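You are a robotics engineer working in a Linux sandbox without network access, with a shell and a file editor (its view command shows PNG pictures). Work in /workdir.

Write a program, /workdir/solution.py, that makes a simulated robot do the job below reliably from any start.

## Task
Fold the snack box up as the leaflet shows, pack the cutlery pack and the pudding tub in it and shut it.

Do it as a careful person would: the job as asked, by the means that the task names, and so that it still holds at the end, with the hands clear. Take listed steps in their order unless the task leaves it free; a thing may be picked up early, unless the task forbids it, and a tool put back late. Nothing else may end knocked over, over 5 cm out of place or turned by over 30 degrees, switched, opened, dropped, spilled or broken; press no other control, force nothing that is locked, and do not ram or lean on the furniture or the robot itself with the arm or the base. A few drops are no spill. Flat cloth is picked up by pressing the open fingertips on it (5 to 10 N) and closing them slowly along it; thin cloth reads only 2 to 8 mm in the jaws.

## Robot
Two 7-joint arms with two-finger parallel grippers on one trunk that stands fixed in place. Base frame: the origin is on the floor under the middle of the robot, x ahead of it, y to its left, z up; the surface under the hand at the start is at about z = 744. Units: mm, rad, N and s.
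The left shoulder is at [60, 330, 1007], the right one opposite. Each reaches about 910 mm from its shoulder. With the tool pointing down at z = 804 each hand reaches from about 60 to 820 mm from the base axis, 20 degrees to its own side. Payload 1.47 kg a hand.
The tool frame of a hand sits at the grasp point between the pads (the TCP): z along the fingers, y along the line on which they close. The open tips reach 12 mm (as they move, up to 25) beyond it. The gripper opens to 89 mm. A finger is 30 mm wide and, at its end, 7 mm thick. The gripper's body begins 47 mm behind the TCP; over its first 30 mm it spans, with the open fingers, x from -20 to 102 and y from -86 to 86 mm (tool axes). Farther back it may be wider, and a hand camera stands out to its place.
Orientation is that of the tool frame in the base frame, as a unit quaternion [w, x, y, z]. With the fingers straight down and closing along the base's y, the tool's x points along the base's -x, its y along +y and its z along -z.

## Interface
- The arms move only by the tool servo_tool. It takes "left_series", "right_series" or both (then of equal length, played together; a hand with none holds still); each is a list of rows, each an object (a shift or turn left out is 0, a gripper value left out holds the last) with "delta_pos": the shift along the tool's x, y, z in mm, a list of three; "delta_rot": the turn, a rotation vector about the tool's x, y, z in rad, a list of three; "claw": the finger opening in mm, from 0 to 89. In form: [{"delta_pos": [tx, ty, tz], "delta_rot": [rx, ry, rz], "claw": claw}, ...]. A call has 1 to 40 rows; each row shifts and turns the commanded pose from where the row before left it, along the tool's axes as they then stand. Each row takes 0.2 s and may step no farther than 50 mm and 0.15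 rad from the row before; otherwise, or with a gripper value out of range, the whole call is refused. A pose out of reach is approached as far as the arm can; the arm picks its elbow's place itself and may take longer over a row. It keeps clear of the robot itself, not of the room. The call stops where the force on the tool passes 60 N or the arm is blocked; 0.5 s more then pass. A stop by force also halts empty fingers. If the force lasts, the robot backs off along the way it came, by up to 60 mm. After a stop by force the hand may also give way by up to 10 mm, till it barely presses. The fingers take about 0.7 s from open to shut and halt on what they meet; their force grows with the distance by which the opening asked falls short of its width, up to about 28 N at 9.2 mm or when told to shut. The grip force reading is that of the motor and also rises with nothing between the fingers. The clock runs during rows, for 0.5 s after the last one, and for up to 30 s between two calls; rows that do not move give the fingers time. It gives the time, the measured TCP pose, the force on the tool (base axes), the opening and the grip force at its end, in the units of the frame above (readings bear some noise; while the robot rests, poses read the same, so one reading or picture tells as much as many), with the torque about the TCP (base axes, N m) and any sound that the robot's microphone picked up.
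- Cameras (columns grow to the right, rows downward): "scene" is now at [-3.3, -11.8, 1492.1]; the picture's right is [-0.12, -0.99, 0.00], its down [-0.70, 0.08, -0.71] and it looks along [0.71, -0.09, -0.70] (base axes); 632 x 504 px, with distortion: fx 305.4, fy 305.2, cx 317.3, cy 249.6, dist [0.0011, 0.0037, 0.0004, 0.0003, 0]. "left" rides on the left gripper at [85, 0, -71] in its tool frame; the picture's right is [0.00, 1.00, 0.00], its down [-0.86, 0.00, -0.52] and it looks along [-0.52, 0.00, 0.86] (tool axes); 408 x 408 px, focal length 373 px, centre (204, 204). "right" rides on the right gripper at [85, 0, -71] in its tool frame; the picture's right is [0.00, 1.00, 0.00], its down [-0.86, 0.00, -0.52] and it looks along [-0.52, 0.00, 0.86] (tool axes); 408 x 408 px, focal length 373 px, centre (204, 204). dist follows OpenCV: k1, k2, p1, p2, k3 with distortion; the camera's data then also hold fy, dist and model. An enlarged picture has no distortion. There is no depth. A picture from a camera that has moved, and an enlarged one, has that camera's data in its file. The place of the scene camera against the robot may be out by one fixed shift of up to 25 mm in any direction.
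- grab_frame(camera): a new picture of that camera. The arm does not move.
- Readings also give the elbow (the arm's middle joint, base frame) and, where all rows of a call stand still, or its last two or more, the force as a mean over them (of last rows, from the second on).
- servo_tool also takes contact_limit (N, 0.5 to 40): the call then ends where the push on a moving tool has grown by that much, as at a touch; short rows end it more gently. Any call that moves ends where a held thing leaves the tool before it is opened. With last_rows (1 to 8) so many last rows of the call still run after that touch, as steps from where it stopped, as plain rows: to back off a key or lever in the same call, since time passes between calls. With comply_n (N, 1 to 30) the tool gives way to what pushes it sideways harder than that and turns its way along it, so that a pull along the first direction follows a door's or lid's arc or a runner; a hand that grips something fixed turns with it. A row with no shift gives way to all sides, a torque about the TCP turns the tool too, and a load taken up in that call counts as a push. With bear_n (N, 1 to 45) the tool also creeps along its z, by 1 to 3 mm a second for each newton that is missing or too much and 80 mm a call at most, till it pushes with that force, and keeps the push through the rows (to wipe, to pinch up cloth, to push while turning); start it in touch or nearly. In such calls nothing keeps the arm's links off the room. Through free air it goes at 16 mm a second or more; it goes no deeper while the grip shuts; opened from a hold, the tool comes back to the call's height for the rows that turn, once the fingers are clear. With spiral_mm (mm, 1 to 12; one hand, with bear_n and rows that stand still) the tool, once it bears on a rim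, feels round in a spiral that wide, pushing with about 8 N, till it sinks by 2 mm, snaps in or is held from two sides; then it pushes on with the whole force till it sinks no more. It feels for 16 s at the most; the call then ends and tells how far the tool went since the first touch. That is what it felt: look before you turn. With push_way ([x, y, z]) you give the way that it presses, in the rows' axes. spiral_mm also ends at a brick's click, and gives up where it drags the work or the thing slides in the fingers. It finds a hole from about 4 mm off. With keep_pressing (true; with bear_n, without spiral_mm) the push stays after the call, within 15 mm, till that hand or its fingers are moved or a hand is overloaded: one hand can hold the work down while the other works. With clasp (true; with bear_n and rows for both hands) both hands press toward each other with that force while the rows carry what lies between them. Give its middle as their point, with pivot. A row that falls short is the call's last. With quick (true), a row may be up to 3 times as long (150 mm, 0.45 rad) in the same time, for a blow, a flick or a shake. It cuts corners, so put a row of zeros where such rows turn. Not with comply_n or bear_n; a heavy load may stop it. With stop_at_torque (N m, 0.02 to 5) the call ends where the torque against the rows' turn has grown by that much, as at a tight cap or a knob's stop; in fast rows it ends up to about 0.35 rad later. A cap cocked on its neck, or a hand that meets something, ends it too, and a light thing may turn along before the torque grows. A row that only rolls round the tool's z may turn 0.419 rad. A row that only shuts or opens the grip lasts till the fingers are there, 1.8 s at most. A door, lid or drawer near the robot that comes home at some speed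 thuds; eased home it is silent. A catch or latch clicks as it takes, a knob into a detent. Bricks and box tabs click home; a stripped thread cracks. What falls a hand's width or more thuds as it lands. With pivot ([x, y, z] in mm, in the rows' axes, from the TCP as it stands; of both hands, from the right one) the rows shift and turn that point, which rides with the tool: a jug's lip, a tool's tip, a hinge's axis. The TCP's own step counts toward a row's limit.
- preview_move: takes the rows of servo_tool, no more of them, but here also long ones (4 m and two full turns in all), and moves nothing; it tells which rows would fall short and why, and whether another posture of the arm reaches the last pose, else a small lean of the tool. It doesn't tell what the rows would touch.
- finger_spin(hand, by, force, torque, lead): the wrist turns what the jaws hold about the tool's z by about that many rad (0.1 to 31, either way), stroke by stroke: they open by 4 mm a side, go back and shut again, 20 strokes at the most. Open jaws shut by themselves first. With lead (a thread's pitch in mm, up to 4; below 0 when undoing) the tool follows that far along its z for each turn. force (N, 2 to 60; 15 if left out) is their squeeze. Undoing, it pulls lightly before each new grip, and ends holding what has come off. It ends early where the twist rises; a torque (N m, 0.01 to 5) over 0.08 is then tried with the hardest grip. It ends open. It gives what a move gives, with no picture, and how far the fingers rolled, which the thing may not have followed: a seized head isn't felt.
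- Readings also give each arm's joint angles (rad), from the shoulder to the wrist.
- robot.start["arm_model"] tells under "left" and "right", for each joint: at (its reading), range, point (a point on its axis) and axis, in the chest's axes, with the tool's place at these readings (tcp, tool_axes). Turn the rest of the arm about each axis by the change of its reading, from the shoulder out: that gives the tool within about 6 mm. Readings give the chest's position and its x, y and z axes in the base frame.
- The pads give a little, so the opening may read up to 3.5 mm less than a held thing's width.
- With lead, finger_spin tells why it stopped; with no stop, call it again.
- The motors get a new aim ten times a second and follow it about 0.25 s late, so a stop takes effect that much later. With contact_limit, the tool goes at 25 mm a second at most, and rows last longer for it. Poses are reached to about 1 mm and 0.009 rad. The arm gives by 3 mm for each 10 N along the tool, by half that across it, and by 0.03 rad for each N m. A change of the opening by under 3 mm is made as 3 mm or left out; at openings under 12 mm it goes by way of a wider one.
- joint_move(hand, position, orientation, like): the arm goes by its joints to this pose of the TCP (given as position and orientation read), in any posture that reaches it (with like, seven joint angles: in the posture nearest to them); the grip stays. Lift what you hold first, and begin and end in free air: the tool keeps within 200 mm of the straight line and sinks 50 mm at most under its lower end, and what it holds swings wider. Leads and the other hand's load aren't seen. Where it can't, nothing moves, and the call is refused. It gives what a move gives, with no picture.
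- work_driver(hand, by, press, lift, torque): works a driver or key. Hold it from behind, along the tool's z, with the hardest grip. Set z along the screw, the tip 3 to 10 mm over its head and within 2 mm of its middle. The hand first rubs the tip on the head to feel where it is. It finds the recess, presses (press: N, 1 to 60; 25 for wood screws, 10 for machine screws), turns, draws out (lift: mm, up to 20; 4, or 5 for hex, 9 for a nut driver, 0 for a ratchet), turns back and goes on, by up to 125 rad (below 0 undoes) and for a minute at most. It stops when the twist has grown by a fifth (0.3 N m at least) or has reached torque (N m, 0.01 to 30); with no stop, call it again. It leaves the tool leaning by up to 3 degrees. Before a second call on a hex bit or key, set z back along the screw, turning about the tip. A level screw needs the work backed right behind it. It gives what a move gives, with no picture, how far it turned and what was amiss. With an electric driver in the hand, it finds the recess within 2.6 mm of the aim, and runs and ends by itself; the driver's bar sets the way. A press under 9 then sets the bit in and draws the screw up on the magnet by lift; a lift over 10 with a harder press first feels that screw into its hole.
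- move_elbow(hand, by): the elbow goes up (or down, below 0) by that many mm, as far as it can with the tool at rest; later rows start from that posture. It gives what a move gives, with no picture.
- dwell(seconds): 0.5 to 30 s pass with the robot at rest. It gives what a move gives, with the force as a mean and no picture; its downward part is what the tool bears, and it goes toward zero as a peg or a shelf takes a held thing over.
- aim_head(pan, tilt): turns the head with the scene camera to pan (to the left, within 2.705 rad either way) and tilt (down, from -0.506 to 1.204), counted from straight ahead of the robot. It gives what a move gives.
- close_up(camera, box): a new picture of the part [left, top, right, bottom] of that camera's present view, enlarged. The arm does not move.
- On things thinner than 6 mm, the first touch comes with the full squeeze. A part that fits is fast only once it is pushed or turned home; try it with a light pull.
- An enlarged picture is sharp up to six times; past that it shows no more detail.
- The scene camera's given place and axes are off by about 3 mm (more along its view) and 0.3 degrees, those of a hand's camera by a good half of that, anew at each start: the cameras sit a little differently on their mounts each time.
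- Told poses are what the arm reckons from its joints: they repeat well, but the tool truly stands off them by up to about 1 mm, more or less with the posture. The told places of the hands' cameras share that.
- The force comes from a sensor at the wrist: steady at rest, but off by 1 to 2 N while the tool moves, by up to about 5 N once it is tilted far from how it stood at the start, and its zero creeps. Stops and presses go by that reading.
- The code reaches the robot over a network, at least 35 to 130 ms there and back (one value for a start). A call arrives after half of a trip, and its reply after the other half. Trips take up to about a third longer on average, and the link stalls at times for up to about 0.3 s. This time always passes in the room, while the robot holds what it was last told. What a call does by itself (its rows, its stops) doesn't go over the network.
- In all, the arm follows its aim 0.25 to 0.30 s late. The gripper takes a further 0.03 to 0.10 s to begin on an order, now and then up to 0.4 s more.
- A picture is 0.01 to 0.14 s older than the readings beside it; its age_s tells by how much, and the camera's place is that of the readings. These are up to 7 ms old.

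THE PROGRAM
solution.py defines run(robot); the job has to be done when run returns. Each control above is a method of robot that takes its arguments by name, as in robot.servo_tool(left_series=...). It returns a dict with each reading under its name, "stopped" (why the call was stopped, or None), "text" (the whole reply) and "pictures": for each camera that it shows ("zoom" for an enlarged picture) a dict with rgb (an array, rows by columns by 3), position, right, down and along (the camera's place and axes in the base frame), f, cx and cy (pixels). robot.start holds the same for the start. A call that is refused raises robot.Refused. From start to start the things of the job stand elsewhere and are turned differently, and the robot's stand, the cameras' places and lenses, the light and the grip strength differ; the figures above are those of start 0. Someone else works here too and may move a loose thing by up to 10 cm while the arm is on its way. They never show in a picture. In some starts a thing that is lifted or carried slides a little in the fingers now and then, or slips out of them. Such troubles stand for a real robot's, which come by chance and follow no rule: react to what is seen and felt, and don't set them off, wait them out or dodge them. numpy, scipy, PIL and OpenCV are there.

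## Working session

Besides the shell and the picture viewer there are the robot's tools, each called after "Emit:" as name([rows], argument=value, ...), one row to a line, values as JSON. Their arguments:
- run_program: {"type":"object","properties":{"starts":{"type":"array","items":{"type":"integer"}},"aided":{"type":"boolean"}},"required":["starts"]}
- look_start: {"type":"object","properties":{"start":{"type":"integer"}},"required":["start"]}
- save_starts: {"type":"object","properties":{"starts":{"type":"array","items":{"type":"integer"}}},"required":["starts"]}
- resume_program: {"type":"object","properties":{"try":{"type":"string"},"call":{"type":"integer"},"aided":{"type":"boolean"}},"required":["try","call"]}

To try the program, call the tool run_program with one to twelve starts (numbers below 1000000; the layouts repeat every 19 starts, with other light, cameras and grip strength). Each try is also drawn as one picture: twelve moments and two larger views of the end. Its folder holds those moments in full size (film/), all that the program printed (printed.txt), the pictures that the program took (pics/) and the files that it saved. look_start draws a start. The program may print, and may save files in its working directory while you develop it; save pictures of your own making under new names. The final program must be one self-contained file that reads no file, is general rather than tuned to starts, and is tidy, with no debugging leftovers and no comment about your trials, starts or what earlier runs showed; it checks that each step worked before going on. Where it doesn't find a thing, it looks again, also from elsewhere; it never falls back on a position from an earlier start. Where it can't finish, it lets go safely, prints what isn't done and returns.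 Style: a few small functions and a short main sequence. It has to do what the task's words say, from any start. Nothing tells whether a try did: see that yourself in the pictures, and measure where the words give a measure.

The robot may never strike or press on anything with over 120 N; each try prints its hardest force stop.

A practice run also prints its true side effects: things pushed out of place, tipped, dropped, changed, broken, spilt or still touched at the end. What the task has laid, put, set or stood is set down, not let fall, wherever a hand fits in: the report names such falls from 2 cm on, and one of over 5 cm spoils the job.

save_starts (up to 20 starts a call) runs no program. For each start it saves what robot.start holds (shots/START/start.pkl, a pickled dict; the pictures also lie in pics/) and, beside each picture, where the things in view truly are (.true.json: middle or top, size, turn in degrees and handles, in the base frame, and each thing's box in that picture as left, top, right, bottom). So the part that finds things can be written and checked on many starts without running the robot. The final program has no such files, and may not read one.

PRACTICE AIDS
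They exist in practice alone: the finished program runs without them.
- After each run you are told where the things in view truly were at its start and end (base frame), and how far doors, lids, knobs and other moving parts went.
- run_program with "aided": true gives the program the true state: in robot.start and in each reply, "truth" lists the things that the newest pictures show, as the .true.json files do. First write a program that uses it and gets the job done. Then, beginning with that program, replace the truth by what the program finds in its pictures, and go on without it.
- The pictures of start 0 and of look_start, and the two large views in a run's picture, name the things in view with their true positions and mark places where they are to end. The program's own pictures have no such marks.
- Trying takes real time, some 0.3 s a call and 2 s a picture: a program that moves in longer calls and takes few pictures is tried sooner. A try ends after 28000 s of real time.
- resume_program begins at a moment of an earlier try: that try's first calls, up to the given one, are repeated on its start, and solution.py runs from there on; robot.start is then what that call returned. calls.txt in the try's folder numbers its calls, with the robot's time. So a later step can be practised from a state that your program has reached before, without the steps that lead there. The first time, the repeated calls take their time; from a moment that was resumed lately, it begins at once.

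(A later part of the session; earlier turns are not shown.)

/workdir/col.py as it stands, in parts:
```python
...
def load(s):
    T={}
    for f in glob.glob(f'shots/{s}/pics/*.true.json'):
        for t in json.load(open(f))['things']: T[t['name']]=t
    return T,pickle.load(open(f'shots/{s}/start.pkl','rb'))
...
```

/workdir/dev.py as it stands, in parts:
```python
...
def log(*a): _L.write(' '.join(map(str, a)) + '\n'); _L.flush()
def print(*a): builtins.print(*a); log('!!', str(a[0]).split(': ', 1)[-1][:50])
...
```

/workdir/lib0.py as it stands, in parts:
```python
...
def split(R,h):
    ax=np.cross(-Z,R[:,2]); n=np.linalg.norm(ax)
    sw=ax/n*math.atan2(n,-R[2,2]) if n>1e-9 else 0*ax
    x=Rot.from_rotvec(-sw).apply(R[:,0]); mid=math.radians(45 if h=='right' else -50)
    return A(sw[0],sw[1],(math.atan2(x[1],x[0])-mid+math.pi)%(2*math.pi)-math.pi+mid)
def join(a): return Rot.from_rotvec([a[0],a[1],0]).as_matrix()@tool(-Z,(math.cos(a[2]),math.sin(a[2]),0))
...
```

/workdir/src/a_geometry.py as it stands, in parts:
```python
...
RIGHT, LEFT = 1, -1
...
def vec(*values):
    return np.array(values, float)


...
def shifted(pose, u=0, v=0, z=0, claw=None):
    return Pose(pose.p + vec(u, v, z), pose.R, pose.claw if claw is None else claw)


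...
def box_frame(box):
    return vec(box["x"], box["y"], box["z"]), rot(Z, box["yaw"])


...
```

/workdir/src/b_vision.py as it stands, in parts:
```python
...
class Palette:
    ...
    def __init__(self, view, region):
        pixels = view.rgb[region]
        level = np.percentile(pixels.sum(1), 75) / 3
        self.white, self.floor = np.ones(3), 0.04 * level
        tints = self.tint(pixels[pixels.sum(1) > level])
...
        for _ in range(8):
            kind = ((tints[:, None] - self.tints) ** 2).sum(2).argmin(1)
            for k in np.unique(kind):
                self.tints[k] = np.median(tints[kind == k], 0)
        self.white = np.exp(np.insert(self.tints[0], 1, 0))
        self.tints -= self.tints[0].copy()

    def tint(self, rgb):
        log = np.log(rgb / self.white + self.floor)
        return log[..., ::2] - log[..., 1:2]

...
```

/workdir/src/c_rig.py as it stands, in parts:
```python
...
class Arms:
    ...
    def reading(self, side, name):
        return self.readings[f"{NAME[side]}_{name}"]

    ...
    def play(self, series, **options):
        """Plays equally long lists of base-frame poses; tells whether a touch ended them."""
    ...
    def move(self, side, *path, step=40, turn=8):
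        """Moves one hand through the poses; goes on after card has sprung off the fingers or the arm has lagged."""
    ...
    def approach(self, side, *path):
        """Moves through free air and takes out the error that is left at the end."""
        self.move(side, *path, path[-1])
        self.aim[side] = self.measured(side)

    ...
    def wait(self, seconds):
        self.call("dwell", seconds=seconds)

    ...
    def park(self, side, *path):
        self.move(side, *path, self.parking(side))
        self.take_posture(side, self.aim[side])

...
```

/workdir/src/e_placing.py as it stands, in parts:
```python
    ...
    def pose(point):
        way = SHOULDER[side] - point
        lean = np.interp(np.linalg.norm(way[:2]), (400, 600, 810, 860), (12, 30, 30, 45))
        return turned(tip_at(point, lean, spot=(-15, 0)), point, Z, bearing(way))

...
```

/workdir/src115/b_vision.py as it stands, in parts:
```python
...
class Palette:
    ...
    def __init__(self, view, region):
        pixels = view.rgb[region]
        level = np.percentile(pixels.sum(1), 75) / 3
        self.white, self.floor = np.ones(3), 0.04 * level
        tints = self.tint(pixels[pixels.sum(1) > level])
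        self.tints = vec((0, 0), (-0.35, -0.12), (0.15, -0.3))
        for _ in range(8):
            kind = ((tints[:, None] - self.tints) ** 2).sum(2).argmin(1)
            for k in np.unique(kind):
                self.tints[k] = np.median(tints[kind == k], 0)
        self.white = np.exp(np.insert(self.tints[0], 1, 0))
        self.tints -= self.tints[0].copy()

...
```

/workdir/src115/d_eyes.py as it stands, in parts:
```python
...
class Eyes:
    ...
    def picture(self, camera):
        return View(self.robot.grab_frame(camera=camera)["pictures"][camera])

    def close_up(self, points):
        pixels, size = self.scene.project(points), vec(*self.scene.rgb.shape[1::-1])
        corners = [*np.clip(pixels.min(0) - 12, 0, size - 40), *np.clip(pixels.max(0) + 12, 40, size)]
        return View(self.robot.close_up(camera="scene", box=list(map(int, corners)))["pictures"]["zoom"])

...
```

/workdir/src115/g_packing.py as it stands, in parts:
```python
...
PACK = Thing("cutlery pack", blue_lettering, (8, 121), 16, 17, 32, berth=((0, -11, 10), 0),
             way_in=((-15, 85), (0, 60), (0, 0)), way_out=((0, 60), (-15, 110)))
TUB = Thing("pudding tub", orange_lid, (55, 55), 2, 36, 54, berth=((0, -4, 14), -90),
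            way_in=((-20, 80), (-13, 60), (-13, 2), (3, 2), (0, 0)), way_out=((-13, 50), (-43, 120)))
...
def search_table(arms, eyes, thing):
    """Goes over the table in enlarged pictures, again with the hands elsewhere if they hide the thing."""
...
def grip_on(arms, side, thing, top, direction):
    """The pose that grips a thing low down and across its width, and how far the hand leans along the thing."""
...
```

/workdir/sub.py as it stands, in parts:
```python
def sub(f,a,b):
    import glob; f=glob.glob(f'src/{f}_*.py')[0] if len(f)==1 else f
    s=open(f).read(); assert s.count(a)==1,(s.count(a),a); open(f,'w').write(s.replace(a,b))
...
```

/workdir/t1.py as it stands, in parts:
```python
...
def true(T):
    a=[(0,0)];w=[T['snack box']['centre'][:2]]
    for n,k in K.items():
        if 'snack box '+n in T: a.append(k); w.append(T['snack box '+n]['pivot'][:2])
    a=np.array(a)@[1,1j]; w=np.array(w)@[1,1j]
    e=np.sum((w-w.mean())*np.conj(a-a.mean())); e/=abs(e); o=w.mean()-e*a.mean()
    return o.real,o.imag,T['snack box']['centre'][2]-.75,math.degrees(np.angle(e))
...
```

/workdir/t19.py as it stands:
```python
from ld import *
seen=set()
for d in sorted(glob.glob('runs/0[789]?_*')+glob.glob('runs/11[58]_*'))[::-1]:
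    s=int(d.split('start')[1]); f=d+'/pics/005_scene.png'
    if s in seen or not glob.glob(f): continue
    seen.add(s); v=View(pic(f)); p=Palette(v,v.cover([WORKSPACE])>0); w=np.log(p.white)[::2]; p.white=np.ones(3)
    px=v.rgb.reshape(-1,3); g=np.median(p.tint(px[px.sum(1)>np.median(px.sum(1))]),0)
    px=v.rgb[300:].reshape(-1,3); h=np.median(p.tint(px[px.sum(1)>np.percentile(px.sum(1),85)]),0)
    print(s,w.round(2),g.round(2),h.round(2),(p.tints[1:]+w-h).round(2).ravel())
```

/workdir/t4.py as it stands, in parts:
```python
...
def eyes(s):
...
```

```bash
cd /workdir; cat dev.py build.sh att.py pk.py s.sh seg.sh sub.py ld.py mont.py; python t19.py 2>&1 | head -50
```

```text
# ================= DEV
import pickle, base64, traceback, sys, builtins
_L = open('log.txt', 'w')
def log(*a): _L.write(' '.join(map(str, a)) + '\n'); _L.flush()
def print(*a): builtins.print(*a); log('!!', str(a[0]).split(': ', 1)[-1][:50])
TN = {'front wall': 'front', 'back wall': 'back', 'lid': 'lid', 'tuck flap': 'flap'}
for _s in SIDES:
    for _a, _b in (('outer wall', 'outer'), ('wall top', 'top'), ('inner wall', 'inner'), ('front ear', 'front ear'), ('back ear', 'back ear'), ('lid wing', 'wing')):
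        TN[NAME[_s] + ' ' + _a] = (_b, _s)
def short(k): return k if isinstance(k, str) else NAME[k[1]][0].upper() + ''.join(w[0] for w in k[0].split())
class Spy:
    def __init__(s, r, n=0): s.r = r; s.start = r.start; s.Refused = r.Refused; s.n = n; s.T = {}; s.t = 0
    def __getattr__(s, name):
        def f(**k):
            s.n += 1; s.z = s.__dict__.get('z', 0) + (name == 'close_up'); o = getattr(s.r, name)(**k); s.t = o.get('t', s.t)
            if 'truth' in o: s.T = {t['name'].replace('snack box ', ''): t for t in o['truth']}
            if o.get('stopped') and 'contact_limit' not in k: log('  stop#%d' % s.n, where(), o['stopped'][:90], *([np.round(o['left_joint angles'], 1), np.round(o['left_elbow'])] if 'left hand): the arm' in o['stopped'] else []))
            if o.get('heard'): log('  heard#%d' % s.n, where(), o['heard'].replace('click, click', 'CC'), [round(o[h + '_wrist_force'][2]) for h in NAME.values()])
            return o
        return f
def where():
    f = sys._getframe(2)
    while f.f_code.co_name in vars(Arms): f = f.f_back
    return f'{f.f_code.co_name}+{f.f_lineno - f.f_code.co_firstlineno}'
def true_place(T):
    K = {'front wall': (0, -58.5), 'back wall': (0, 58.5), 'left outer wall': (-100.85, 0), 'right outer wall': (100.85, 0)}
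    b = T['snack box']; a = [(0, 0)]; w = [b['centre'][:2]]
    for n, k in K.items():
        if n in T:
            u = (vec(*T[n]['pivot']) - b['centre']) @ rot(Z, b['yaw'])
            a.append((abs(k[0]) * np.sign(u[0]), k[1])); w.append(T[n]['pivot'][:2])
    if len(a) < 2: return vec(*b['centre'][:2], b['yaw'])
    a = np.array(a) @ [1, 1j]; w = np.array(w) @ [1, 1j]
    e = np.sum((w - w.mean()) * np.conj(a - a.mean())); e /= abs(e); o = w.mean() - e * a.mean()
    return vec(o.real, o.imag, math.degrees(np.angle(e)))
def report(e):
    T = e.robot.T
    if T and e.box['inner', LEFT] > 80 and 'tuck flap' not in T: e.close_up(outlines(e.box)['flap']); T = e.robot.T = {**T, **e.robot.T}
    o = '  box %.0f %.0f %.1f' % tuple(place_of(e.box))
    if 'snack box' in T: o += ' err %.1f %.1f %.1f z%.1f' % (*wrap(place_of(e.box) - true_place(T)), e.box['z'] + .75 - T['snack box']['centre'][2])
    for n, k in TN.items():
        t = T.get(n, {}).get('now')
        if k in e.loose or (t is not None and abs(t - e.box[k]) > 4): o += ' %s=%.0f' % (short(k), e.box[k]) + ('/%.0f' % t if t is not None else '')
    if o[:18] != SAID.get('o', '')[:18] or '=' in o and o[-12:] != SAID['o'][-12:]: log(o)
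    SAID['o'] = o
_look = Eyes.look
LOOKS = []
def look(s, *a, **k):
    b = dict(s.box); r = _look(s, *a, **k); report(s)
    LOOKS.append((s.robot.z, b, a, list(s.loose), dict(s.bias), s.robot.T)); pickle.dump(LOOKS, open('looks.pkl', 'wb')); return r
Eyes.look = look
_glance = Eyes.glance
def glance(s, *a):
    r = _glance(s, *a)
    if 'straight' in where(): log('  back %.1f' % r['back'], s.robot.T.get('back wall', {}).get('now'))
    return r
Eyes.glance = glance
_route = route
def route(eyes, b): r = _route(eyes, b); log('  route to', b, len(r), choose_notches(eyes, r)[:, 1], (clearance(eyes) < 8).sum()); return r
_pib = place_in_box
def place_in_box(a, e, t):
    r = _pib(a, e, t); T = e.robot.T.get(t.name)
    if r or T: log('  in box', r and np.round(r), T and np.round((T['centre'] - a.frame[0]) @ a.frame[1]), T and round(wrap(T['yaw'] - e.box['yaw'], 180)))
    return r
_la = lid_angle
def lid_angle(a, e): r = _la(a, e); log('  lid seen', r, e.robot.T.get('lid', {}).get('now')); return r
SAID = {}
def peek(tag='', pic=False):
    a, e = CUR
    if pic: e.close_up(box_frame(e.box)[0] + 170 * vec(X, Y, -X * .7, -Y, Z))
    o = '   ' + str(tag)
    for s in SIDES: o += ' %s F%s' % (NAME[s][0], ','.join('%.1f' % x for x in a.force(s)))
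    for n, k in TN.items():
        t = e.robot.T.get(n, {}).get('now')
        if t is not None and abs(t - SAID.get(k, 0)) > 1.9: SAID[k] = t; o += ' %s=%.0f' % (short(k), t)
    log(o)
_call = Arms.call; VERBOSE = (); PICS = HPICS = ()
def call(s, tool, **k):
    r = _call(s, tool, **k); w = where()
    if tool == 'joint_move' and 'J' in VERBOSE: log('  J', k['hand'], np.round(k['like'], 1), np.round(s.readings[k['hand'] + '_joint angles'], 1), s.readings[k['hand'] + '_elbow'])
    if w.split('+')[0] in VERBOSE or w in VERBOSE:
        o = '#%d +%s' % (s.robot.n, w.split('+')[1])
        for h in SIDES:
            if NAME[h] + '_series' in k:
                p = s.pose(h); o += ' %s@%s' % (NAME[h][0], ','.join('%.1f' % x for x in p.p + p.R[:, 2] * (math.sqrt(55 ** 2 - (p.claw / 2 - 9) ** 2) - 29.8)))
                o += ' w%.1f/%.0fN' % (p.claw, s.reading(h, 'grasp_force'))
                if w in HPICS: CUR[1].picture(NAME[h])
        if 'E' in VERBOSE: o += ' E%s J%s' % (np.round(s.reading(LEFT, 'elbow')), np.round(s.reading(LEFT, 'joint angles'), 1))
        peek(o, w in PICS)
    return r
Arms.call = call
_play = Arms.play
def play(s, series, **k):
    want = {h: p[-1] for h, p in series.items()}; r = _play(s, series, **k)
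    if r and 'fell short' in r:
        for h in want: log('  short#%d' % s.robot.n, where(), np.round(s.to_box(h, want[h]).p), np.round(s.pose(h).p), np.round(s.reading(h, 'joint angles'), 1), np.round(s.reading(h, 'elbow')), np.round(s.force(h)), s.readings['text'][:150].split('\n')[0])
    return r
Arms.play = play
SHIFT = 0
def noop(a, e): pass
STEPS = STEPS[:2] + (("-", noop),) + STEPS[2:]
RESUME = None; UNTIL = 99
def run(robot):
    global CUR
    first = 0; spy = Spy(robot); arms = Arms(spy, AHEAD); eyes = Eyes(spy, arms); CUR = arms, eyes
    def plain(o): return {k: (type(v).__name__, vars(v)) if isinstance(v, (View, Palette)) else v for k, v in vars(o).items() if k not in ('robot', 'arms')}
    if RESUME:
        import zlib
        first, spy.n, arms.frame, d = pickle.loads(zlib.decompress(base64.b64decode(RESUME)))
        first += SHIFT
        for k, v in d.items():
            if k in ('scene', 'palette'): o = object.__new__(globals()[v[0]]); vars(o).update(v[1]); v = o
            setattr(eyes, k, v)
        if 'size' in eyes.bias:
            q = eyes.biased(eyes.box, 1); eyes.bias.update(zip('xyz', eyes.scene.position + (box_frame(q)[0] - eyes.scene.position) / q['size'] - box_frame(eyes.box)[0])); del eyes.bias['size']
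    for i, step in list(enumerate(STEPS))[first:UNTIL + 1]:
        log('#%d t=%.0f [%d] %s' % (spy.n, spy.t, i, step[0]))
        if i:
            import zlib
            d = plain(eyes); d['scene'] = ('View', {**d['scene'][1], 'rgb': np.zeros(eyes.scene.rgb.shape, np.uint8)})
            d['depth'] = d['depth'].round(); d['room'] = d['room'].round()
            open('state%d.txt' % i, 'wb').write(base64.b64encode(zlib.compress(pickle.dumps((i, spy.n, arms.frame, d)))))
        try: ok = attempt(arms, eyes, *step)
        except Exception: log(traceback.format_exc()[-500:]); return
        if i in (4,): report(eyes); log('  bias', {k: round(float(v), 1) for k, v in eyes.bias.items()})
        if not ok: log('GAVE UP'); return
    log('END #%d t=%.0f' % (spy.n, spy.t))
# usage: build.sh UNTIL [RUN STEP]   (extra.py appended if present)
cat src/[a-y]_*.py dev.py > solution.py
echo "UNTIL = ${1:-99}" >> solution.py
if [ -n "$2" ]; then echo "RESUME = '$(cat runs/$2/state$3.txt)'" >> solution.py; grep "\[$3\]" runs/$2/log.txt; fi
[ -f extra.py ] && cat extra.py >> solution.py
python3 -m pyflakes solution.py 2>/dev/null | grep undefined; python3 -c "import solution"
def attempt(arms, eyes, name, step, *details):
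    try: globals()[step.__name__](arms, eyes, *details); return True
    except Setback as s: print(s)
def pk(tag,side=RIGHT):
    a,e=CUR; e.close_up(box_frame(e.box)[0] + a.frame[1]@vec(110*side,0,20) + 90 * vec(X, Y, -X, -Y, Z)); T=e.robot.T
    log(tag,'w%.1f'%a.pose(side).claw,np.round(a.force(side),1),np.round(a.force(-side),1),*[T.get(NAME[side]+' '+n,T.get(n,{})).get('now') for n in ('outer wall','wall top','inner wall','front ear','back ear','back wall','front wall')],np.round(true_place(T)-place_of(e.box),1))
N=${1:-$(ls runs | tail -1 | cut -d_ -f1)}; for d in runs/${N}_*; do echo "== $d"; awk '/^#/{h=$1 $3} /!!|short#|stop#|END|GAVE|Error|lid seen|heard.*(thud|crack)/{ if($0 !~ /left the tool/) print h, substr($0,1,150)}' $d/log.txt; done
# seg.sh RUN_START from to
awk "/\[$2\]/{p=1} /\[$3\]/{p=0} p" runs/$1/log.txt | cut -c1-${W:-130} | sed -E 's/ [LR][fb]e=(0\/-[0-9]|90\/9[0-9])//g'
def sub(f,a,b):
    import glob; f=glob.glob(f'src/{f}_*.py')[0] if len(f)==1 else f
    s=open(f).read(); assert s.count(a)==1,(s.count(a),a); open(f,'w').write(s.replace(a,b))
def redef(f,name,text):
    import glob,re; f=glob.glob(f'src/{f}_*.py')[0] if len(f)==1 else f
    s=open(f).read(); m=re.search(r'^( *)def %s\(.*\n((\1 .*|)\n)*'%name,s,re.M); old=m.group().rstrip('\n')
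    open(f,'w').write(s.replace(old,text.strip('\n')))
import glob,json
from PIL import Image
exec(''.join(open(f).read() for f in sorted(glob.glob('src/[a-y]_*.py'))))
def pic(f):
    d=json.load(open(f[:-4]+'.json')); d['rgb']=np.array(Image.open(f).convert('RGB')); return d
def state(run,step):
    import pickle,zlib,base64
    d=pickle.loads(zlib.decompress(base64.b64decode(open(f'runs/{run}/state{step}.txt').read())))[3]
    e=Eyes(None,None); vars(e).update(d); return e
def planim(e,marks):
    im=np.zeros((*e.room.shape,3),np.uint8); im[e.depth>0]=(40,90,40); im[e.room<0]=200
    for p,col in zip(marks,((0,150,255),(255,255,0),(255,0,255))):
        z=(spots(rim(e),p[None]+place_of(e.bias))[0]+1000j)/5; im[z.real.astype(int),z.imag.astype(int)]=col
    return im[20:200,40:300][::-1,::-1].copy()
def pal(run,step):
    e=state(run,step); p=object.__new__(Palette); vars(p).update(e.palette[1]); e.palette=p; return e
import sys,glob
from PIL import Image, ImageDraw
def mont(files,out,cols=3,w=None):
    ims=[Image.open(f).convert('RGB') for f in files]
    if w: ims=[i.resize((w,int(i.height*w/i.width))) for i in ims]
    W=max(i.width for i in ims);H=max(i.height for i in ims)
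    M=Image.new('RGB',(W*min(cols,len(ims)),H*((len(ims)+cols-1)//cols)))
    for k,i in enumerate(ims):
        ImageDraw.Draw(i).text((2,2),files[k].split('/')[-1],fill=(255,255,0))
        M.paste(i,(W*(k%cols),H*(k//cols)))
    M.save(out)
if __name__=='__main__':
    mont(sys.argv[3:],'m.png',int(sys.argv[1]),int(sys.argv[2]) or None)
67 [ 0.03 -0.13] [-0.12  0.04] [-0.11  0.1 ] [-0.34 -0.11  0.24 -0.31]
63 [-0.04 -0.06] [-0.07 -0.05] [-0.05  0.01] [-0.37 -0.23  0.16 -0.27]
57 [ 0.01 -0.06] [-0.03 -0.07] [-0.02 -0.05] [-0.24 -0.16  0.23 -0.23]
52 [-0.02  0.02] [-0.01 -0.02] [-0. -0.] [-0.21 -0.09  0.16 -0.21]
51 [-0.01  0.  ] [-0.03 -0.04] [-0.01  0.02] [-0.23 -0.07  0.18 -0.31]
45 [-0.05 -0.03] [-0.09 -0.08] [-0.06 -0.02] [-0.26 -0.17  0.14 -0.26]
43 [-0.05 -0.07] [-0.09 -0.11] [-0.05 -0.06] [-0.28 -0.18  0.12 -0.27]
42 [-0.12 -0.15] [-0.16 -0.15] [-0.13 -0.13] [-0.39 -0.22  0.19 -0.28]
41 [-0.1   0.01] [-0.13 -0.02] [-0.11  0.01] [-0.28 -0.12  0.14 -0.27]
40 [ 0.04 -0.05] [ 0.01 -0.01] [0.03 0.01] [-0.27 -0.17  0.24 -0.24]
39 [-0.   -0.14] [-0.03 -0.14] [ 0.01 -0.08] [-0.36 -0.18  0.13 -0.29]
8 [-0.06  0.07] [-0.04  0.02] [-0.03  0.06] [-0.4  -0.29  0.15 -0.34]
6 [-0.16 -0.03] [-0.18 -0.04] [-0.17 -0.05] [-0.38 -0.07  0.16 -0.15]
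28 [-0.09 -0.1 ] [-0.12 -0.09] [-0.09 -0.04] [-0.39 -0.27  0.17 -0.31]
18 [-0.05 -0.  ] [-0.08 -0.  ] [-0.07  0.01] [-0.25 -0.01  0.15 -0.22]
17 [-0.11  0.01] [-0.12 -0.01] [-0.09  0.03] [-0.31 -0.08  0.15 -0.28]
16 [-0.02 -0.12] [-0.06 -0.14] [-0.01 -0.12] [-0.34 -0.09  0.17 -0.21]
15 [-0.1  -0.01] [-0.07 -0.01] [-0.03  0.02] [-0.31 -0.11  0.13 -0.3 ]
13 [-0.16 -0.02] [-0.17 -0.03] [-0.15  0.01] [-0.35 -0.05  0.16 -0.28]
12 [ 0.01 -0.  ] [-0.01  0.01] [0.02 0.02] [-0.37 -0.01  0.17 -0.26]
11 [-0.   -0.11] [-0.01 -0.11] [ 0.02 -0.06] [-0.3  -0.11  0.17 -0.21]
0 [-0.09 -0.05] [-0.11 -0.12] [-0.08 -0.02] [-0.31 -0.18  0.16 -0.32]
37 [-0.08  0.04] [-0.11  0.01] [-0.09  0.05] [-0.23 -0.18  0.16 -0.27]
36 [ 0.13 -0.13] [ 0.1  -0.17] [ 0.12 -0.12] [-0.36 -0.13  0.22 -0.33]
34 [-0.02 -0.06] [-0.02 -0.07] [-0.01 -0.06] [-0.21 -0.05  0.16 -0.22]
31 [-0.04 -0.01] [-0.06 -0.01] [-0.04  0.01] [-0.24 -0.02  0.18 -0.25]
29 [-0.01  0.03] [-0.03  0.01] [-0.02  0.07] [-0.27 -0.16  0.17 -0.34]
23 [-0.02 -0.08] [-0.05 -0.1 ] [-0.02 -0.05] [-0.26 -0.06  0.19 -0.34]
22 [-0.04  0.05] [-0.07  0.04] [-0.03  0.08] [-0.34 -0.09  0.14 -0.31]
20 [-0.08 -0.09] [-0.09 -0.07] [-0.07 -0.04] [-0.28 -0.06  0.17 -0.23]
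19 [-0.01 -0.07] [-0.02 -0.1 ] [-0.01 -0.04] [-0.23 -0.14  0.19 -0.33]
14 [-0.06 -0.04] [-0.06 -0.07] [-0.04 -0.02] [-0.36 -0.06  0.2  -0.29]
7 [-0.03  0.01] [-0.06  0.01] [-0.04  0.04] [-0.32 -0.03  0.16 -0.26]
5 [-0.09 -0.03] [-0.12 -0.06] [-0.09 -0.02] [-0.39 -0.21  0.2  -0.25]
2 [ 0.06 -0.02] [ 0.04 -0.01] [0.04 0.01] [-0.2  -0.19  0.21 -0.25]
9 [ 0.1  -0.09] [ 0.08 -0.11] [ 0.1  -0.06] [-0.35 -0.21  0.13 -0.3 ]
1 [-0.03 -0.1 ] [-0.05 -0.11] [-0.03 -0.06] [-0.23 -0.12  0.18 -0.2 ]
3 [-0.01 -0.04] [-0.04 -0.09] [-0.02 -0.03] [-0.24 -0.13  0.15 -0.24]
```

```bash
cd /workdir; python - <<'E'
from sub import *
sub('b','''        self.tints = vec((0, 0), (-0.35, -0.12), (0.15, -0.3))
''','''        near = view.rgb[int(0.6 * len(view.rgb)):].reshape(-1, 3)
        white_arms = near[near.sum(1) > np.percentile(near.sum(1), 85)]
        self.tints = np.median(self.tint(white_arms), 0) + vec((0, 0), (-0.31, -0.13), (0.17, -0.27))
''')
E
python t19.py 2>&1 | head -50
```

```text
67 [-0.09  0.06] [-0.12  0.04] [-0.11  0.1 ] [-0.34 -0.11  0.14 -0.23]
63 [-0.04 -0.06] [-0.07 -0.05] [-0.05  0.01] [-0.37 -0.23  0.16 -0.27]
57 [ 0.01 -0.06] [-0.03 -0.07] [-0.02 -0.05] [-0.24 -0.16  0.23 -0.23]
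52 [-0.02  0.02] [-0.01 -0.02] [-0. -0.] [-0.21 -0.09  0.16 -0.21]
51 [-0.01  0.  ] [-0.03 -0.04] [-0.01  0.02] [-0.23 -0.07  0.18 -0.31]
45 [-0.05 -0.03] [-0.09 -0.08] [-0.06 -0.02] [-0.26 -0.17  0.14 -0.26]
43 [-0.05 -0.07] [-0.09 -0.11] [-0.05 -0.06] [-0.28 -0.18  0.12 -0.27]
42 [-0.12 -0.15] [-0.16 -0.15] [-0.13 -0.13] [-0.39 -0.22  0.19 -0.28]
41 [-0.1   0.01] [-0.13 -0.02] [-0.11  0.01] [-0.28 -0.12  0.14 -0.27]
40 [ 0.04 -0.05] [ 0.01 -0.01] [0.03 0.01] [-0.27 -0.17  0.24 -0.24]
39 [-0.   -0.14] [-0.03 -0.14] [ 0.01 -0.08] [-0.36 -0.18  0.13 -0.29]
8 [-0.06  0.07] [-0.04  0.02] [-0.03  0.06] [-0.4  -0.29  0.15 -0.34]
6 [-0.16 -0.03] [-0.18 -0.04] [-0.17 -0.05] [-0.38 -0.07  0.16 -0.15]
28 [-0.09 -0.1 ] [-0.12 -0.09] [-0.09 -0.04] [-0.39 -0.27  0.17 -0.31]
18 [-0.05 -0.  ] [-0.08 -0.  ] [-0.07  0.01] [-0.25 -0.01  0.15 -0.22]
17 [-0.11  0.01] [-0.12 -0.01] [-0.09  0.03] [-0.31 -0.08  0.15 -0.28]
16 [-0.02 -0.12] [-0.06 -0.14] [-0.01 -0.12] [-0.34 -0.09  0.17 -0.21]
15 [-0.1  -0.01] [-0.07 -0.01] [-0.03  0.02] [-0.31 -0.11  0.13 -0.3 ]
13 [-0.16 -0.02] [-0.17 -0.03] [-0.15  0.01] [-0.35 -0.05  0.16 -0.28]
12 [ 0.01 -0.  ] [-0.01  0.01] [0.02 0.02] [-0.37 -0.01  0.17 -0.26]
11 [-0.   -0.11] [-0.01 -0.11] [ 0.02 -0.06] [-0.3  -0.11  0.17 -0.21]
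0 [-0.09 -0.05] [-0.11 -0.12] [-0.08 -0.02] [-0.31 -0.18  0.16 -0.32]
37 [-0.08  0.04] [-0.11  0.01] [-0.09  0.05] [-0.23 -0.18  0.16 -0.27]
36 [ 0.13 -0.13] [ 0.1  -0.17] [ 0.12 -0.12] [-0.36 -0.13  0.22 -0.33]
34 [-0.02 -0.06] [-0.02 -0.07] [-0.01 -0.06] [-0.21 -0.05  0.16 -0.22]
31 [-0.04 -0.01] [-0.06 -0.01] [-0.04  0.01] [-0.24 -0.02  0.18 -0.25]
29 [-0.01  0.03] [-0.03  0.01] [-0.02  0.07] [-0.27 -0.16  0.17 -0.34]
23 [-0.02 -0.08] [-0.05 -0.1 ] [-0.02 -0.05] [-0.26 -0.06  0.19 -0.34]
22 [-0.04  0.05] [-0.07  0.04] [-0.03  0.08] [-0.34 -0.09  0.14 -0.31]
20 [-0.08 -0.09] [-0.09 -0.07] [-0.07 -0.04] [-0.28 -0.06  0.17 -0.23]
19 [-0.01 -0.07] [-0.02 -0.1 ] [-0.01 -0.04] [-0.23 -0.14  0.19 -0.33]
14 [-0.06 -0.04] [-0.06 -0.07] [-0.04 -0.02] [-0.36 -0.06  0.2  -0.29]
7 [-0.03  0.01] [-0.06  0.01] [-0.04  0.04] [-0.32 -0.03  0.16 -0.26]
5 [-0.09 -0.03] [-0.12 -0.06] [-0.09 -0.02] [-0.39 -0.21  0.2  -0.25]
2 [ 0.06 -0.02] [ 0.04 -0.01] [0.04 0.01] [-0.2  -0.19  0.21 -0.25]
9 [ 0.1  -0.09] [ 0.08 -0.11] [ 0.1  -0.06] [-0.35 -0.21  0.13 -0.3 ]
1 [-0.03 -0.1 ] [-0.05 -0.11] [-0.03 -0.06] [-0.23 -0.12  0.18 -0.2 ]
3 [-0.01 -0.04] [-0.04 -0.09] [-0.02 -0.03] [-0.24 -0.13  0.15 -0.24]
```

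```bash
cd /workdir; for d in runs/119_* runs/120_*; do echo == $d; grep -E "^(cutlery|pudding)" $d/log.txt; done
```

```text
== runs/119_start39
cutlery pack | 31.5: 31.9/0.4N 31.9 up45 | 30.5: 30.5/0.0N CRACK 30.5 up0 | 29.5: 29.3/0.0N 29.3 up0 | 28.5: 28.3/0.0N 28.3 up0 | 27.5: 27.1/0.1N 27.1 up0 | 26.0: 26.4/0.1N 26.4 up0 | 24.0: 25.7/6.1N 25.7 up46 empty 29.3/0.1N
pudding tub | 54.5: 54.7/0.2N 54.7 up26 | 53.5: 54.0/1.3N 54.0 up44 | 52.5: 53.5/3.8N 53.5 up45 | 51.5: 53.3/4.7N 53.3 up45 | 50.5: 52.8/7.7N 52.8 up44 | 49.5: 52.3/9.2N 52.3 up44 | 47.0: 51.6/15.5N 51.6 up43 empty 52.1/0.0N
== runs/119_start42
cutlery pack | 31.5: 31.9/0.1N 31.9 up0 | 30.5: 30.9/0.0N 30.9 up0 | 29.5: 30.0/0.7N 30.0 up46 | 28.5: 29.6/4.0N 29.6 up45 | 27.5: 29.6/6.3N 29.6 up46 | 26.0: 29.2/11.2N 29.2 up45 | 24.0: 28.8/12.2N 28.8 up43 empty 29.2/0.0N
pudding tub | 54.5: 54.8/0.3N 54.8 up0 | 53.5: 54.0/1.2N 54.0 up34 | 52.5: 53.1/1.9N 53.1 up45 | 51.5: 52.7/3.7N 52.7 up45 | 50.5: 52.5/5.4N 52.5 up28 | 49.5: 51.7/7.3N 51.7 up44 | 47.0: 49.6/8.9N 49.1 up44 empty 52.7/0.1N
== runs/119_start52
cutlery pack | 31.5: 31.9/0.6N 31.9 up45 | 30.5: 31.3/9.6N 31.6 up45 | 29.5: 31.6/6.9N 31.6 up46 | 28.5: 31.3/9.7N 31.3 up46 | 27.5: 31.3/13.6N 31.3 up45 | 26.0: 31.3/14.9N 31.3 up46 | 24.0: 29.4/15.1N 29.4 up46 empty 29.4/0.1N
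pudding tub | 54.5: 55.2/0.6N 55.2 up45 | 53.5: 53.9/2.5N 53.9 up45 | 52.5: 52.4/0.0N CRACK 53.6 up0 | 51.5: 51.5/0.1N 51.5 up0 | 50.5: 50.5/0.0N 50.8 up23 | 49.5: 49.9/0.1N 49.9 up44 | 47.0: 48.7/3.8N 48.7 up45 empty 52.4/0.0N
== runs/119_start63
cutlery pack | 31.5: 32.0/0.4N 32.0 up45 | 30.5: 30.4/13.5N 32.0 up0 | 29.5: 30.1/0.0N 30.1 up0 | 28.5: 28.8/0.0N 28.8 up0 | 27.5: 28.2/0.0N 28.2 up0 | 26.0: 25.9/0.0N 25.9 up0 | 24.0: 25.3/3.0N 25.3 up45 empty 28.8/0.0N
pudding tub | 54.5: 55.0/1.4N 55.0 up45 | 53.5: 54.7/16.6N 55.0 up45 | 52.5: 54.7/6.3N 54.7 up45 | 51.5: 54.4/9.9N 54.4 up45 | 50.5: 54.4/13.9N 54.4 up45 | 49.5: 54.1/15.4N 54.1 up44 | 47.0: 53.8/26.2N 53.8 up45 empty 52.5/0.0N
== runs/120_start15
cutlery pack | 26.1: 28.3/6 28.3/7 u46 | 26: 28.3/6 28.3/5 u45 | 26: 28.3/6 28.3/5 u45 | 25: 27.1/6 CRACK 27.1/7 u44 | 25: 26.9/7 26.9/7 u45 | 24: 26.4/7 26.4/7 u45 | 24: 26.4/8 26.4/7 u46 | 22: 24.7/9 24.7/9 u46 | 0: 15.6/28 15.1/28 u44 | 27.5: 27.1/0 27.1/0 u0 | 27.5: 27.1/0 27.1/0 u0 | 27.5: 27.1/0 27.1/0 u0 empty 26.4/0.0N
pudding tub | 49.1: 52.1/10 52.1/10 u44 | 49: 52.1/10 52.1/10 u44 | 48: 51.1/11 51.1/11 u43 | 48: 51.1/11 51.1/11 u44 | 47: 50.4/12 50.4/11 u44 | 47: 50.4/10 50.4/10 u43 | 45: 49.2/14 48.7/12 u43 | 0: 39.1/24 CRACK 34.8/23 u43 | 50.5: 50.4/0 50.4/0 u0 | 50.5: 50.4/0 50.4/0 u0 empty 47.5/0.1N
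== runs/120_start39
cutlery pack | 26.1: 26.4/12 CRACK 25.7/0 u0 | 26: 25.7/0 25.7/0 u0 | 26: 25.7/0 25.7/0 u0 | 25: 24.7/0 24.7/0 u0 | 25: 24.7/0 24.7/0 u0 | 24: 23.5/0 23.5/0 u0 | 24: 23.5/0 23.5/0 u0 | 22: 22.8/3 22.8/2 u45 | 0: 15.1/28 15.1/28 u46 | 27.5: 28.1/0 27.6/0 u0 | 27.5: 27.6/0 27.6/0 u0 | 27.5: 27.6/0 27.6/0 u0 empty 25.7/0.1N
pudding tub | 49.1: 52.8/12 52.8/11 u45 | 49: 52.3/12 52.3/12 u45 | 48: 52.1/14 52.1/14 u44 | 48: 52.1/15 52.1/15 u45 | 47: 51.6/15 51.6/15 u44 | 47: 51.6/15 51.6/15 u44 | 45: 49.9/16 49.9/15 u44 | 0: 45.1/28 CRACK 43.9/23 u43 | 50.5: 49.9/0 49.9/0 u0 | 50.5: 49.9/0 49.9/0 u0 empty 48.0/0.1N
== runs/120_start52
cutlery pack | 26.1: 31.3/15 31.3/15 u45 | 26: 31.3/16 31.3/15 u46 | 26: 31.3/15 31.3/15 u45 | 25: 30.4/16 30.4/16 u45 | 25: 30.4/15 30.4/15 u45 | 24: 29.4/16 29.4/16 u45 | 24: 29.4/16 29.4/16 u45 | 22: 28.5/23 28.5/22 u46 | 0: 27.6/26 CRACK 27.3/25 u45 | 27.5: 27.9/2 27.9/1 u45 | 27.5: 27.9/0 27.9/1 u46 | 27.5: 27.9/2 27.9/2 u47 empty 25.7/0.2N
pudding tub | 49.1: 50.8/6 50.8/6 u44 | 49: 50.8/6 50.8/6 u44 | 48: 49.6/5 CRACK 49.6/4 u44 | 48: 49.3/6 49.3/5 u45 | 47: 48.4/5 48.4/5 u44 | 47: 48.4/6 48.4/6 u44 | 45: 47.7/8 47.1/8 u45 | 0: 31.9/20 25.1/26 u43 | 50.5: 49.9/0 49.9/0 u0 | 50.5: 49.9/0 49.9/0 u0 empty 48.0/0.1N
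== runs/120_start63
cutlery pack | 26.1: 26.9/4 CRACK 25.9/0 u0 | 26: 25.9/0 25.9/0 u0 | 26: 25.9/0 25.9/0 u0 | 25: 25.0/0 25.0/0 u0 | 25: 25.0/0 25.0/0 u0 | 24: 24.0/0 24.0/0 u0 | 24: 24.0/0 24.0/0 u0 | 22: 22.7/2 22.7/2 u44 | 0: 15.4/28 15.4/28 u45 | 27.5: 28.2/0 28.2/0 u0 | 27.5: 28.2/0 28.2/0 u0 | 27.5: 28.2/0 28.2/0 u0 empty 25.9/0.1N
pudding tub | 49.1: 54.1/16 54.1/16 u44 | 49: 54.1/17 54.1/17 u45 | 48: 53.8/24 53.8/23 u45 | 48: 54.1/22 54.1/21 u45 | 47: 53.8/26 53.8/26 u44 | 47: 53.8/26 53.8/26 u44 | 45: 53.8/26 53.8/27 u44 | 0: 53.8/27 53.8/28 u44 | 50.5: 54.4/13 54.4/13 u45 | 50.5: 54.4/12 54.4/12 u45 empty 48.3/0.1N
```

```bash
cd /workdir; python - <<'E'
import glob,json
for f in sorted(glob.glob('shots/*/pics/000_scene.true.json'))[:24]:
    T=json.load(open(f)); T=T if isinstance(T,list) else T.get('things',T)
    print(f.split('/')[1],[(t['name'][:7],t.get('size')) for t in T if t['name'] in('cutlery pack','pudding tub')])
E
ls runs/119_start42 runs/119_start42/pics | head -30
```

```text
0 [('cutlery', [165.0, 32.0, 17.0]), ('pudding', [56.0, 56.0, 36.0])]
1 [('cutlery', [165.0, 32.0, 17.0]), ('pudding', [56.0, 56.0, 36.0])]
10 [('cutlery', [165.0, 32.0, 17.0]), ('pudding', [56.0, 56.0, 36.0])]
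11 [('cutlery', [165.0, 32.0, 17.0]), ('pudding', [56.0, 56.0, 36.0])]
12 [('cutlery', [165.0, 32.0, 17.0]), ('pudding', [56.0, 56.0, 36.0])]
13 [('cutlery', [165.0, 32.0, 17.0]), ('pudding', [56.0, 56.0, 36.0])]
14 [('cutlery', [165.0, 32.0, 17.0]), ('pudding', [56.0, 56.0, 36.0])]
15 [('cutlery', [165.0, 32.0, 17.0]), ('pudding', [56.0, 56.0, 36.0])]
16 [('cutlery', [165.0, 32.0, 17.0]), ('pudding', [56.0, 56.0, 36.0])]
17 [('cutlery', [165.0, 32.0, 17.0]), ('pudding', [56.0, 56.0, 36.0])]
18 [('cutlery', [165.0, 32.0, 17.0]), ('pudding', [56.0, 56.0, 36.0])]
19 [('cutlery', [165.0, 32.0, 17.0]), ('pudding', [56.0, 56.0, 36.0])]
2 [('cutlery', [165.0, 32.0, 17.0]), ('pudding', [56.0, 56.0, 36.0])]
20 [('cutlery', [165.0, 32.0, 17.0]), ('pudding', [56.0, 56.0, 36.0])]
21 [('cutlery', [165.0, 32.0, 17.0]), ('pudding', [56.0, 56.0, 36.0])]
22 [('cutlery', [165.0, 32.0, 17.0]), ('pudding', [56.0, 56.0, 36.0])]
23 [('cutlery', [165.0, 32.0, 17.0]), ('pudding', [56.0, 56.0, 36.0])]
24 [('cutlery', [165.0, 32.0, 17.0]), ('pudding', [56.0, 56.0, 36.0])]
25 [('cutlery', [165.0, 32.0, 17.0]), ('pudding', [56.0, 56.0, 36.0])]
26 [('cutlery', [165.0, 32.0, 17.0]), ('pudding', [56.0, 56.0, 36.0])]
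27 [('cutlery', [165.0, 32.0, 17.0]), ('pudding', [56.0, 56.0, 36.0])]
28 [('cutlery', [165.0, 32.0, 17.0]), ('pudding', [56.0, 56.0, 36.0])]
29 [('cutlery', [165.0, 32.0, 17.0]), ('pudding', [56.0, 56.0, 36.0])]
3 [('cutlery', [165.0, 32.0, 17.0]), ('pudding', [56.0, 56.0, 36.0])]
runs/119_start42:
calls.txt
film
film.png
log.txt
pics
printed.txt
solution.py
state1.txt
state2.txt

runs/119_start42/pics:
000_left.json
000_left.png
000_right.json
000_right.png
000_scene.json
000_scene.png
005_scene.json
005_scene.png
006_scene.json
006_scene.png
012_scene.json
012_scene.png
013_scene.json
013_scene.png
015_right.json
015_right.png
018_right.json
018_right.png
```

```bash
cd /workdir; cat > extra.py <<'E'
def griptest(arms, eyes):
    arms.frame = box_frame({**eyes.box,'yaw':-95}); side=LEFT
    for thing,needs in ((PACK,(.7,1.0,1.5,2.2)),(TUB,(1.2,1.6,2.0,2.6))):
        for need in needs:
            o=thing.name[:3]+' %g:'%need
            if need==needs[0]:
                found = search_table(arms, eyes, thing); arms.park(side)
            else: arms.move(side,shifted(grip,z=100,claw=wide))
            eyes.close_up(found[0]+60*vec(X,Y,-X,-Y)); T=arms.robot.T[thing.name]
            top=vec(*T['centre'][:2],found[0][2]); z0=T['centre'][2]
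            grip, pitch = grip_on(arms, side, thing, top, T['yaw']); wide = thing.width + 32
            arms.approach(side, shifted(grip, z=100, claw=wide),shifted(grip, z=45, claw=wide)); arms.move(side, shifted(grip, claw=wide),step=8)
            ser=[]
            for ask in np.arange(thing.width+(1.5 if thing is PACK else 3),thing.width-5,-.3):
                arms.play({side:[arms.aim[side]._replace(claw=c) for c in (ask+4,ask)]})
                f=arms.reading(side,'grasp_force'); s=' %.1f>%.1f/%.1f'%(ask,arms.pose(side).claw,f)
                if arms.readings.get('heard'): s+=' CRACK'
                if f>need:
                    arms.wait(.6); f=arms.reading(side,'grasp_force'); s+=',%.1f'%f
                ser.append(s)
                if f>need: break
            o+=''.join(ser[-5:])
            arms.move(side,shifted(grip,z=45,claw=ask),step=15); arms.move(side,shifted(grip,z=45,v=50,claw=ask),shifted(grip,z=45,claw=ask),step=25); arms.wait(8); eyes.picture('left'); T=arms.robot.T.get(thing.name)
            o+=' | %.1f/%.1f u%s'%(arms.pose(side).claw,arms.reading(side,'grasp_force'),T and round(T['centre'][2]-z0))
            arms.move(side,shifted(grip,z=.5,claw=ask),step=10); arms.grip(side,wide); log(o)
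        arms.move(side,shifted(grip,z=150,claw=wide))
STEPS=STEPS[:2]+(('g',griptest),)
E
sh build.sh
```

```text
(no output)
```

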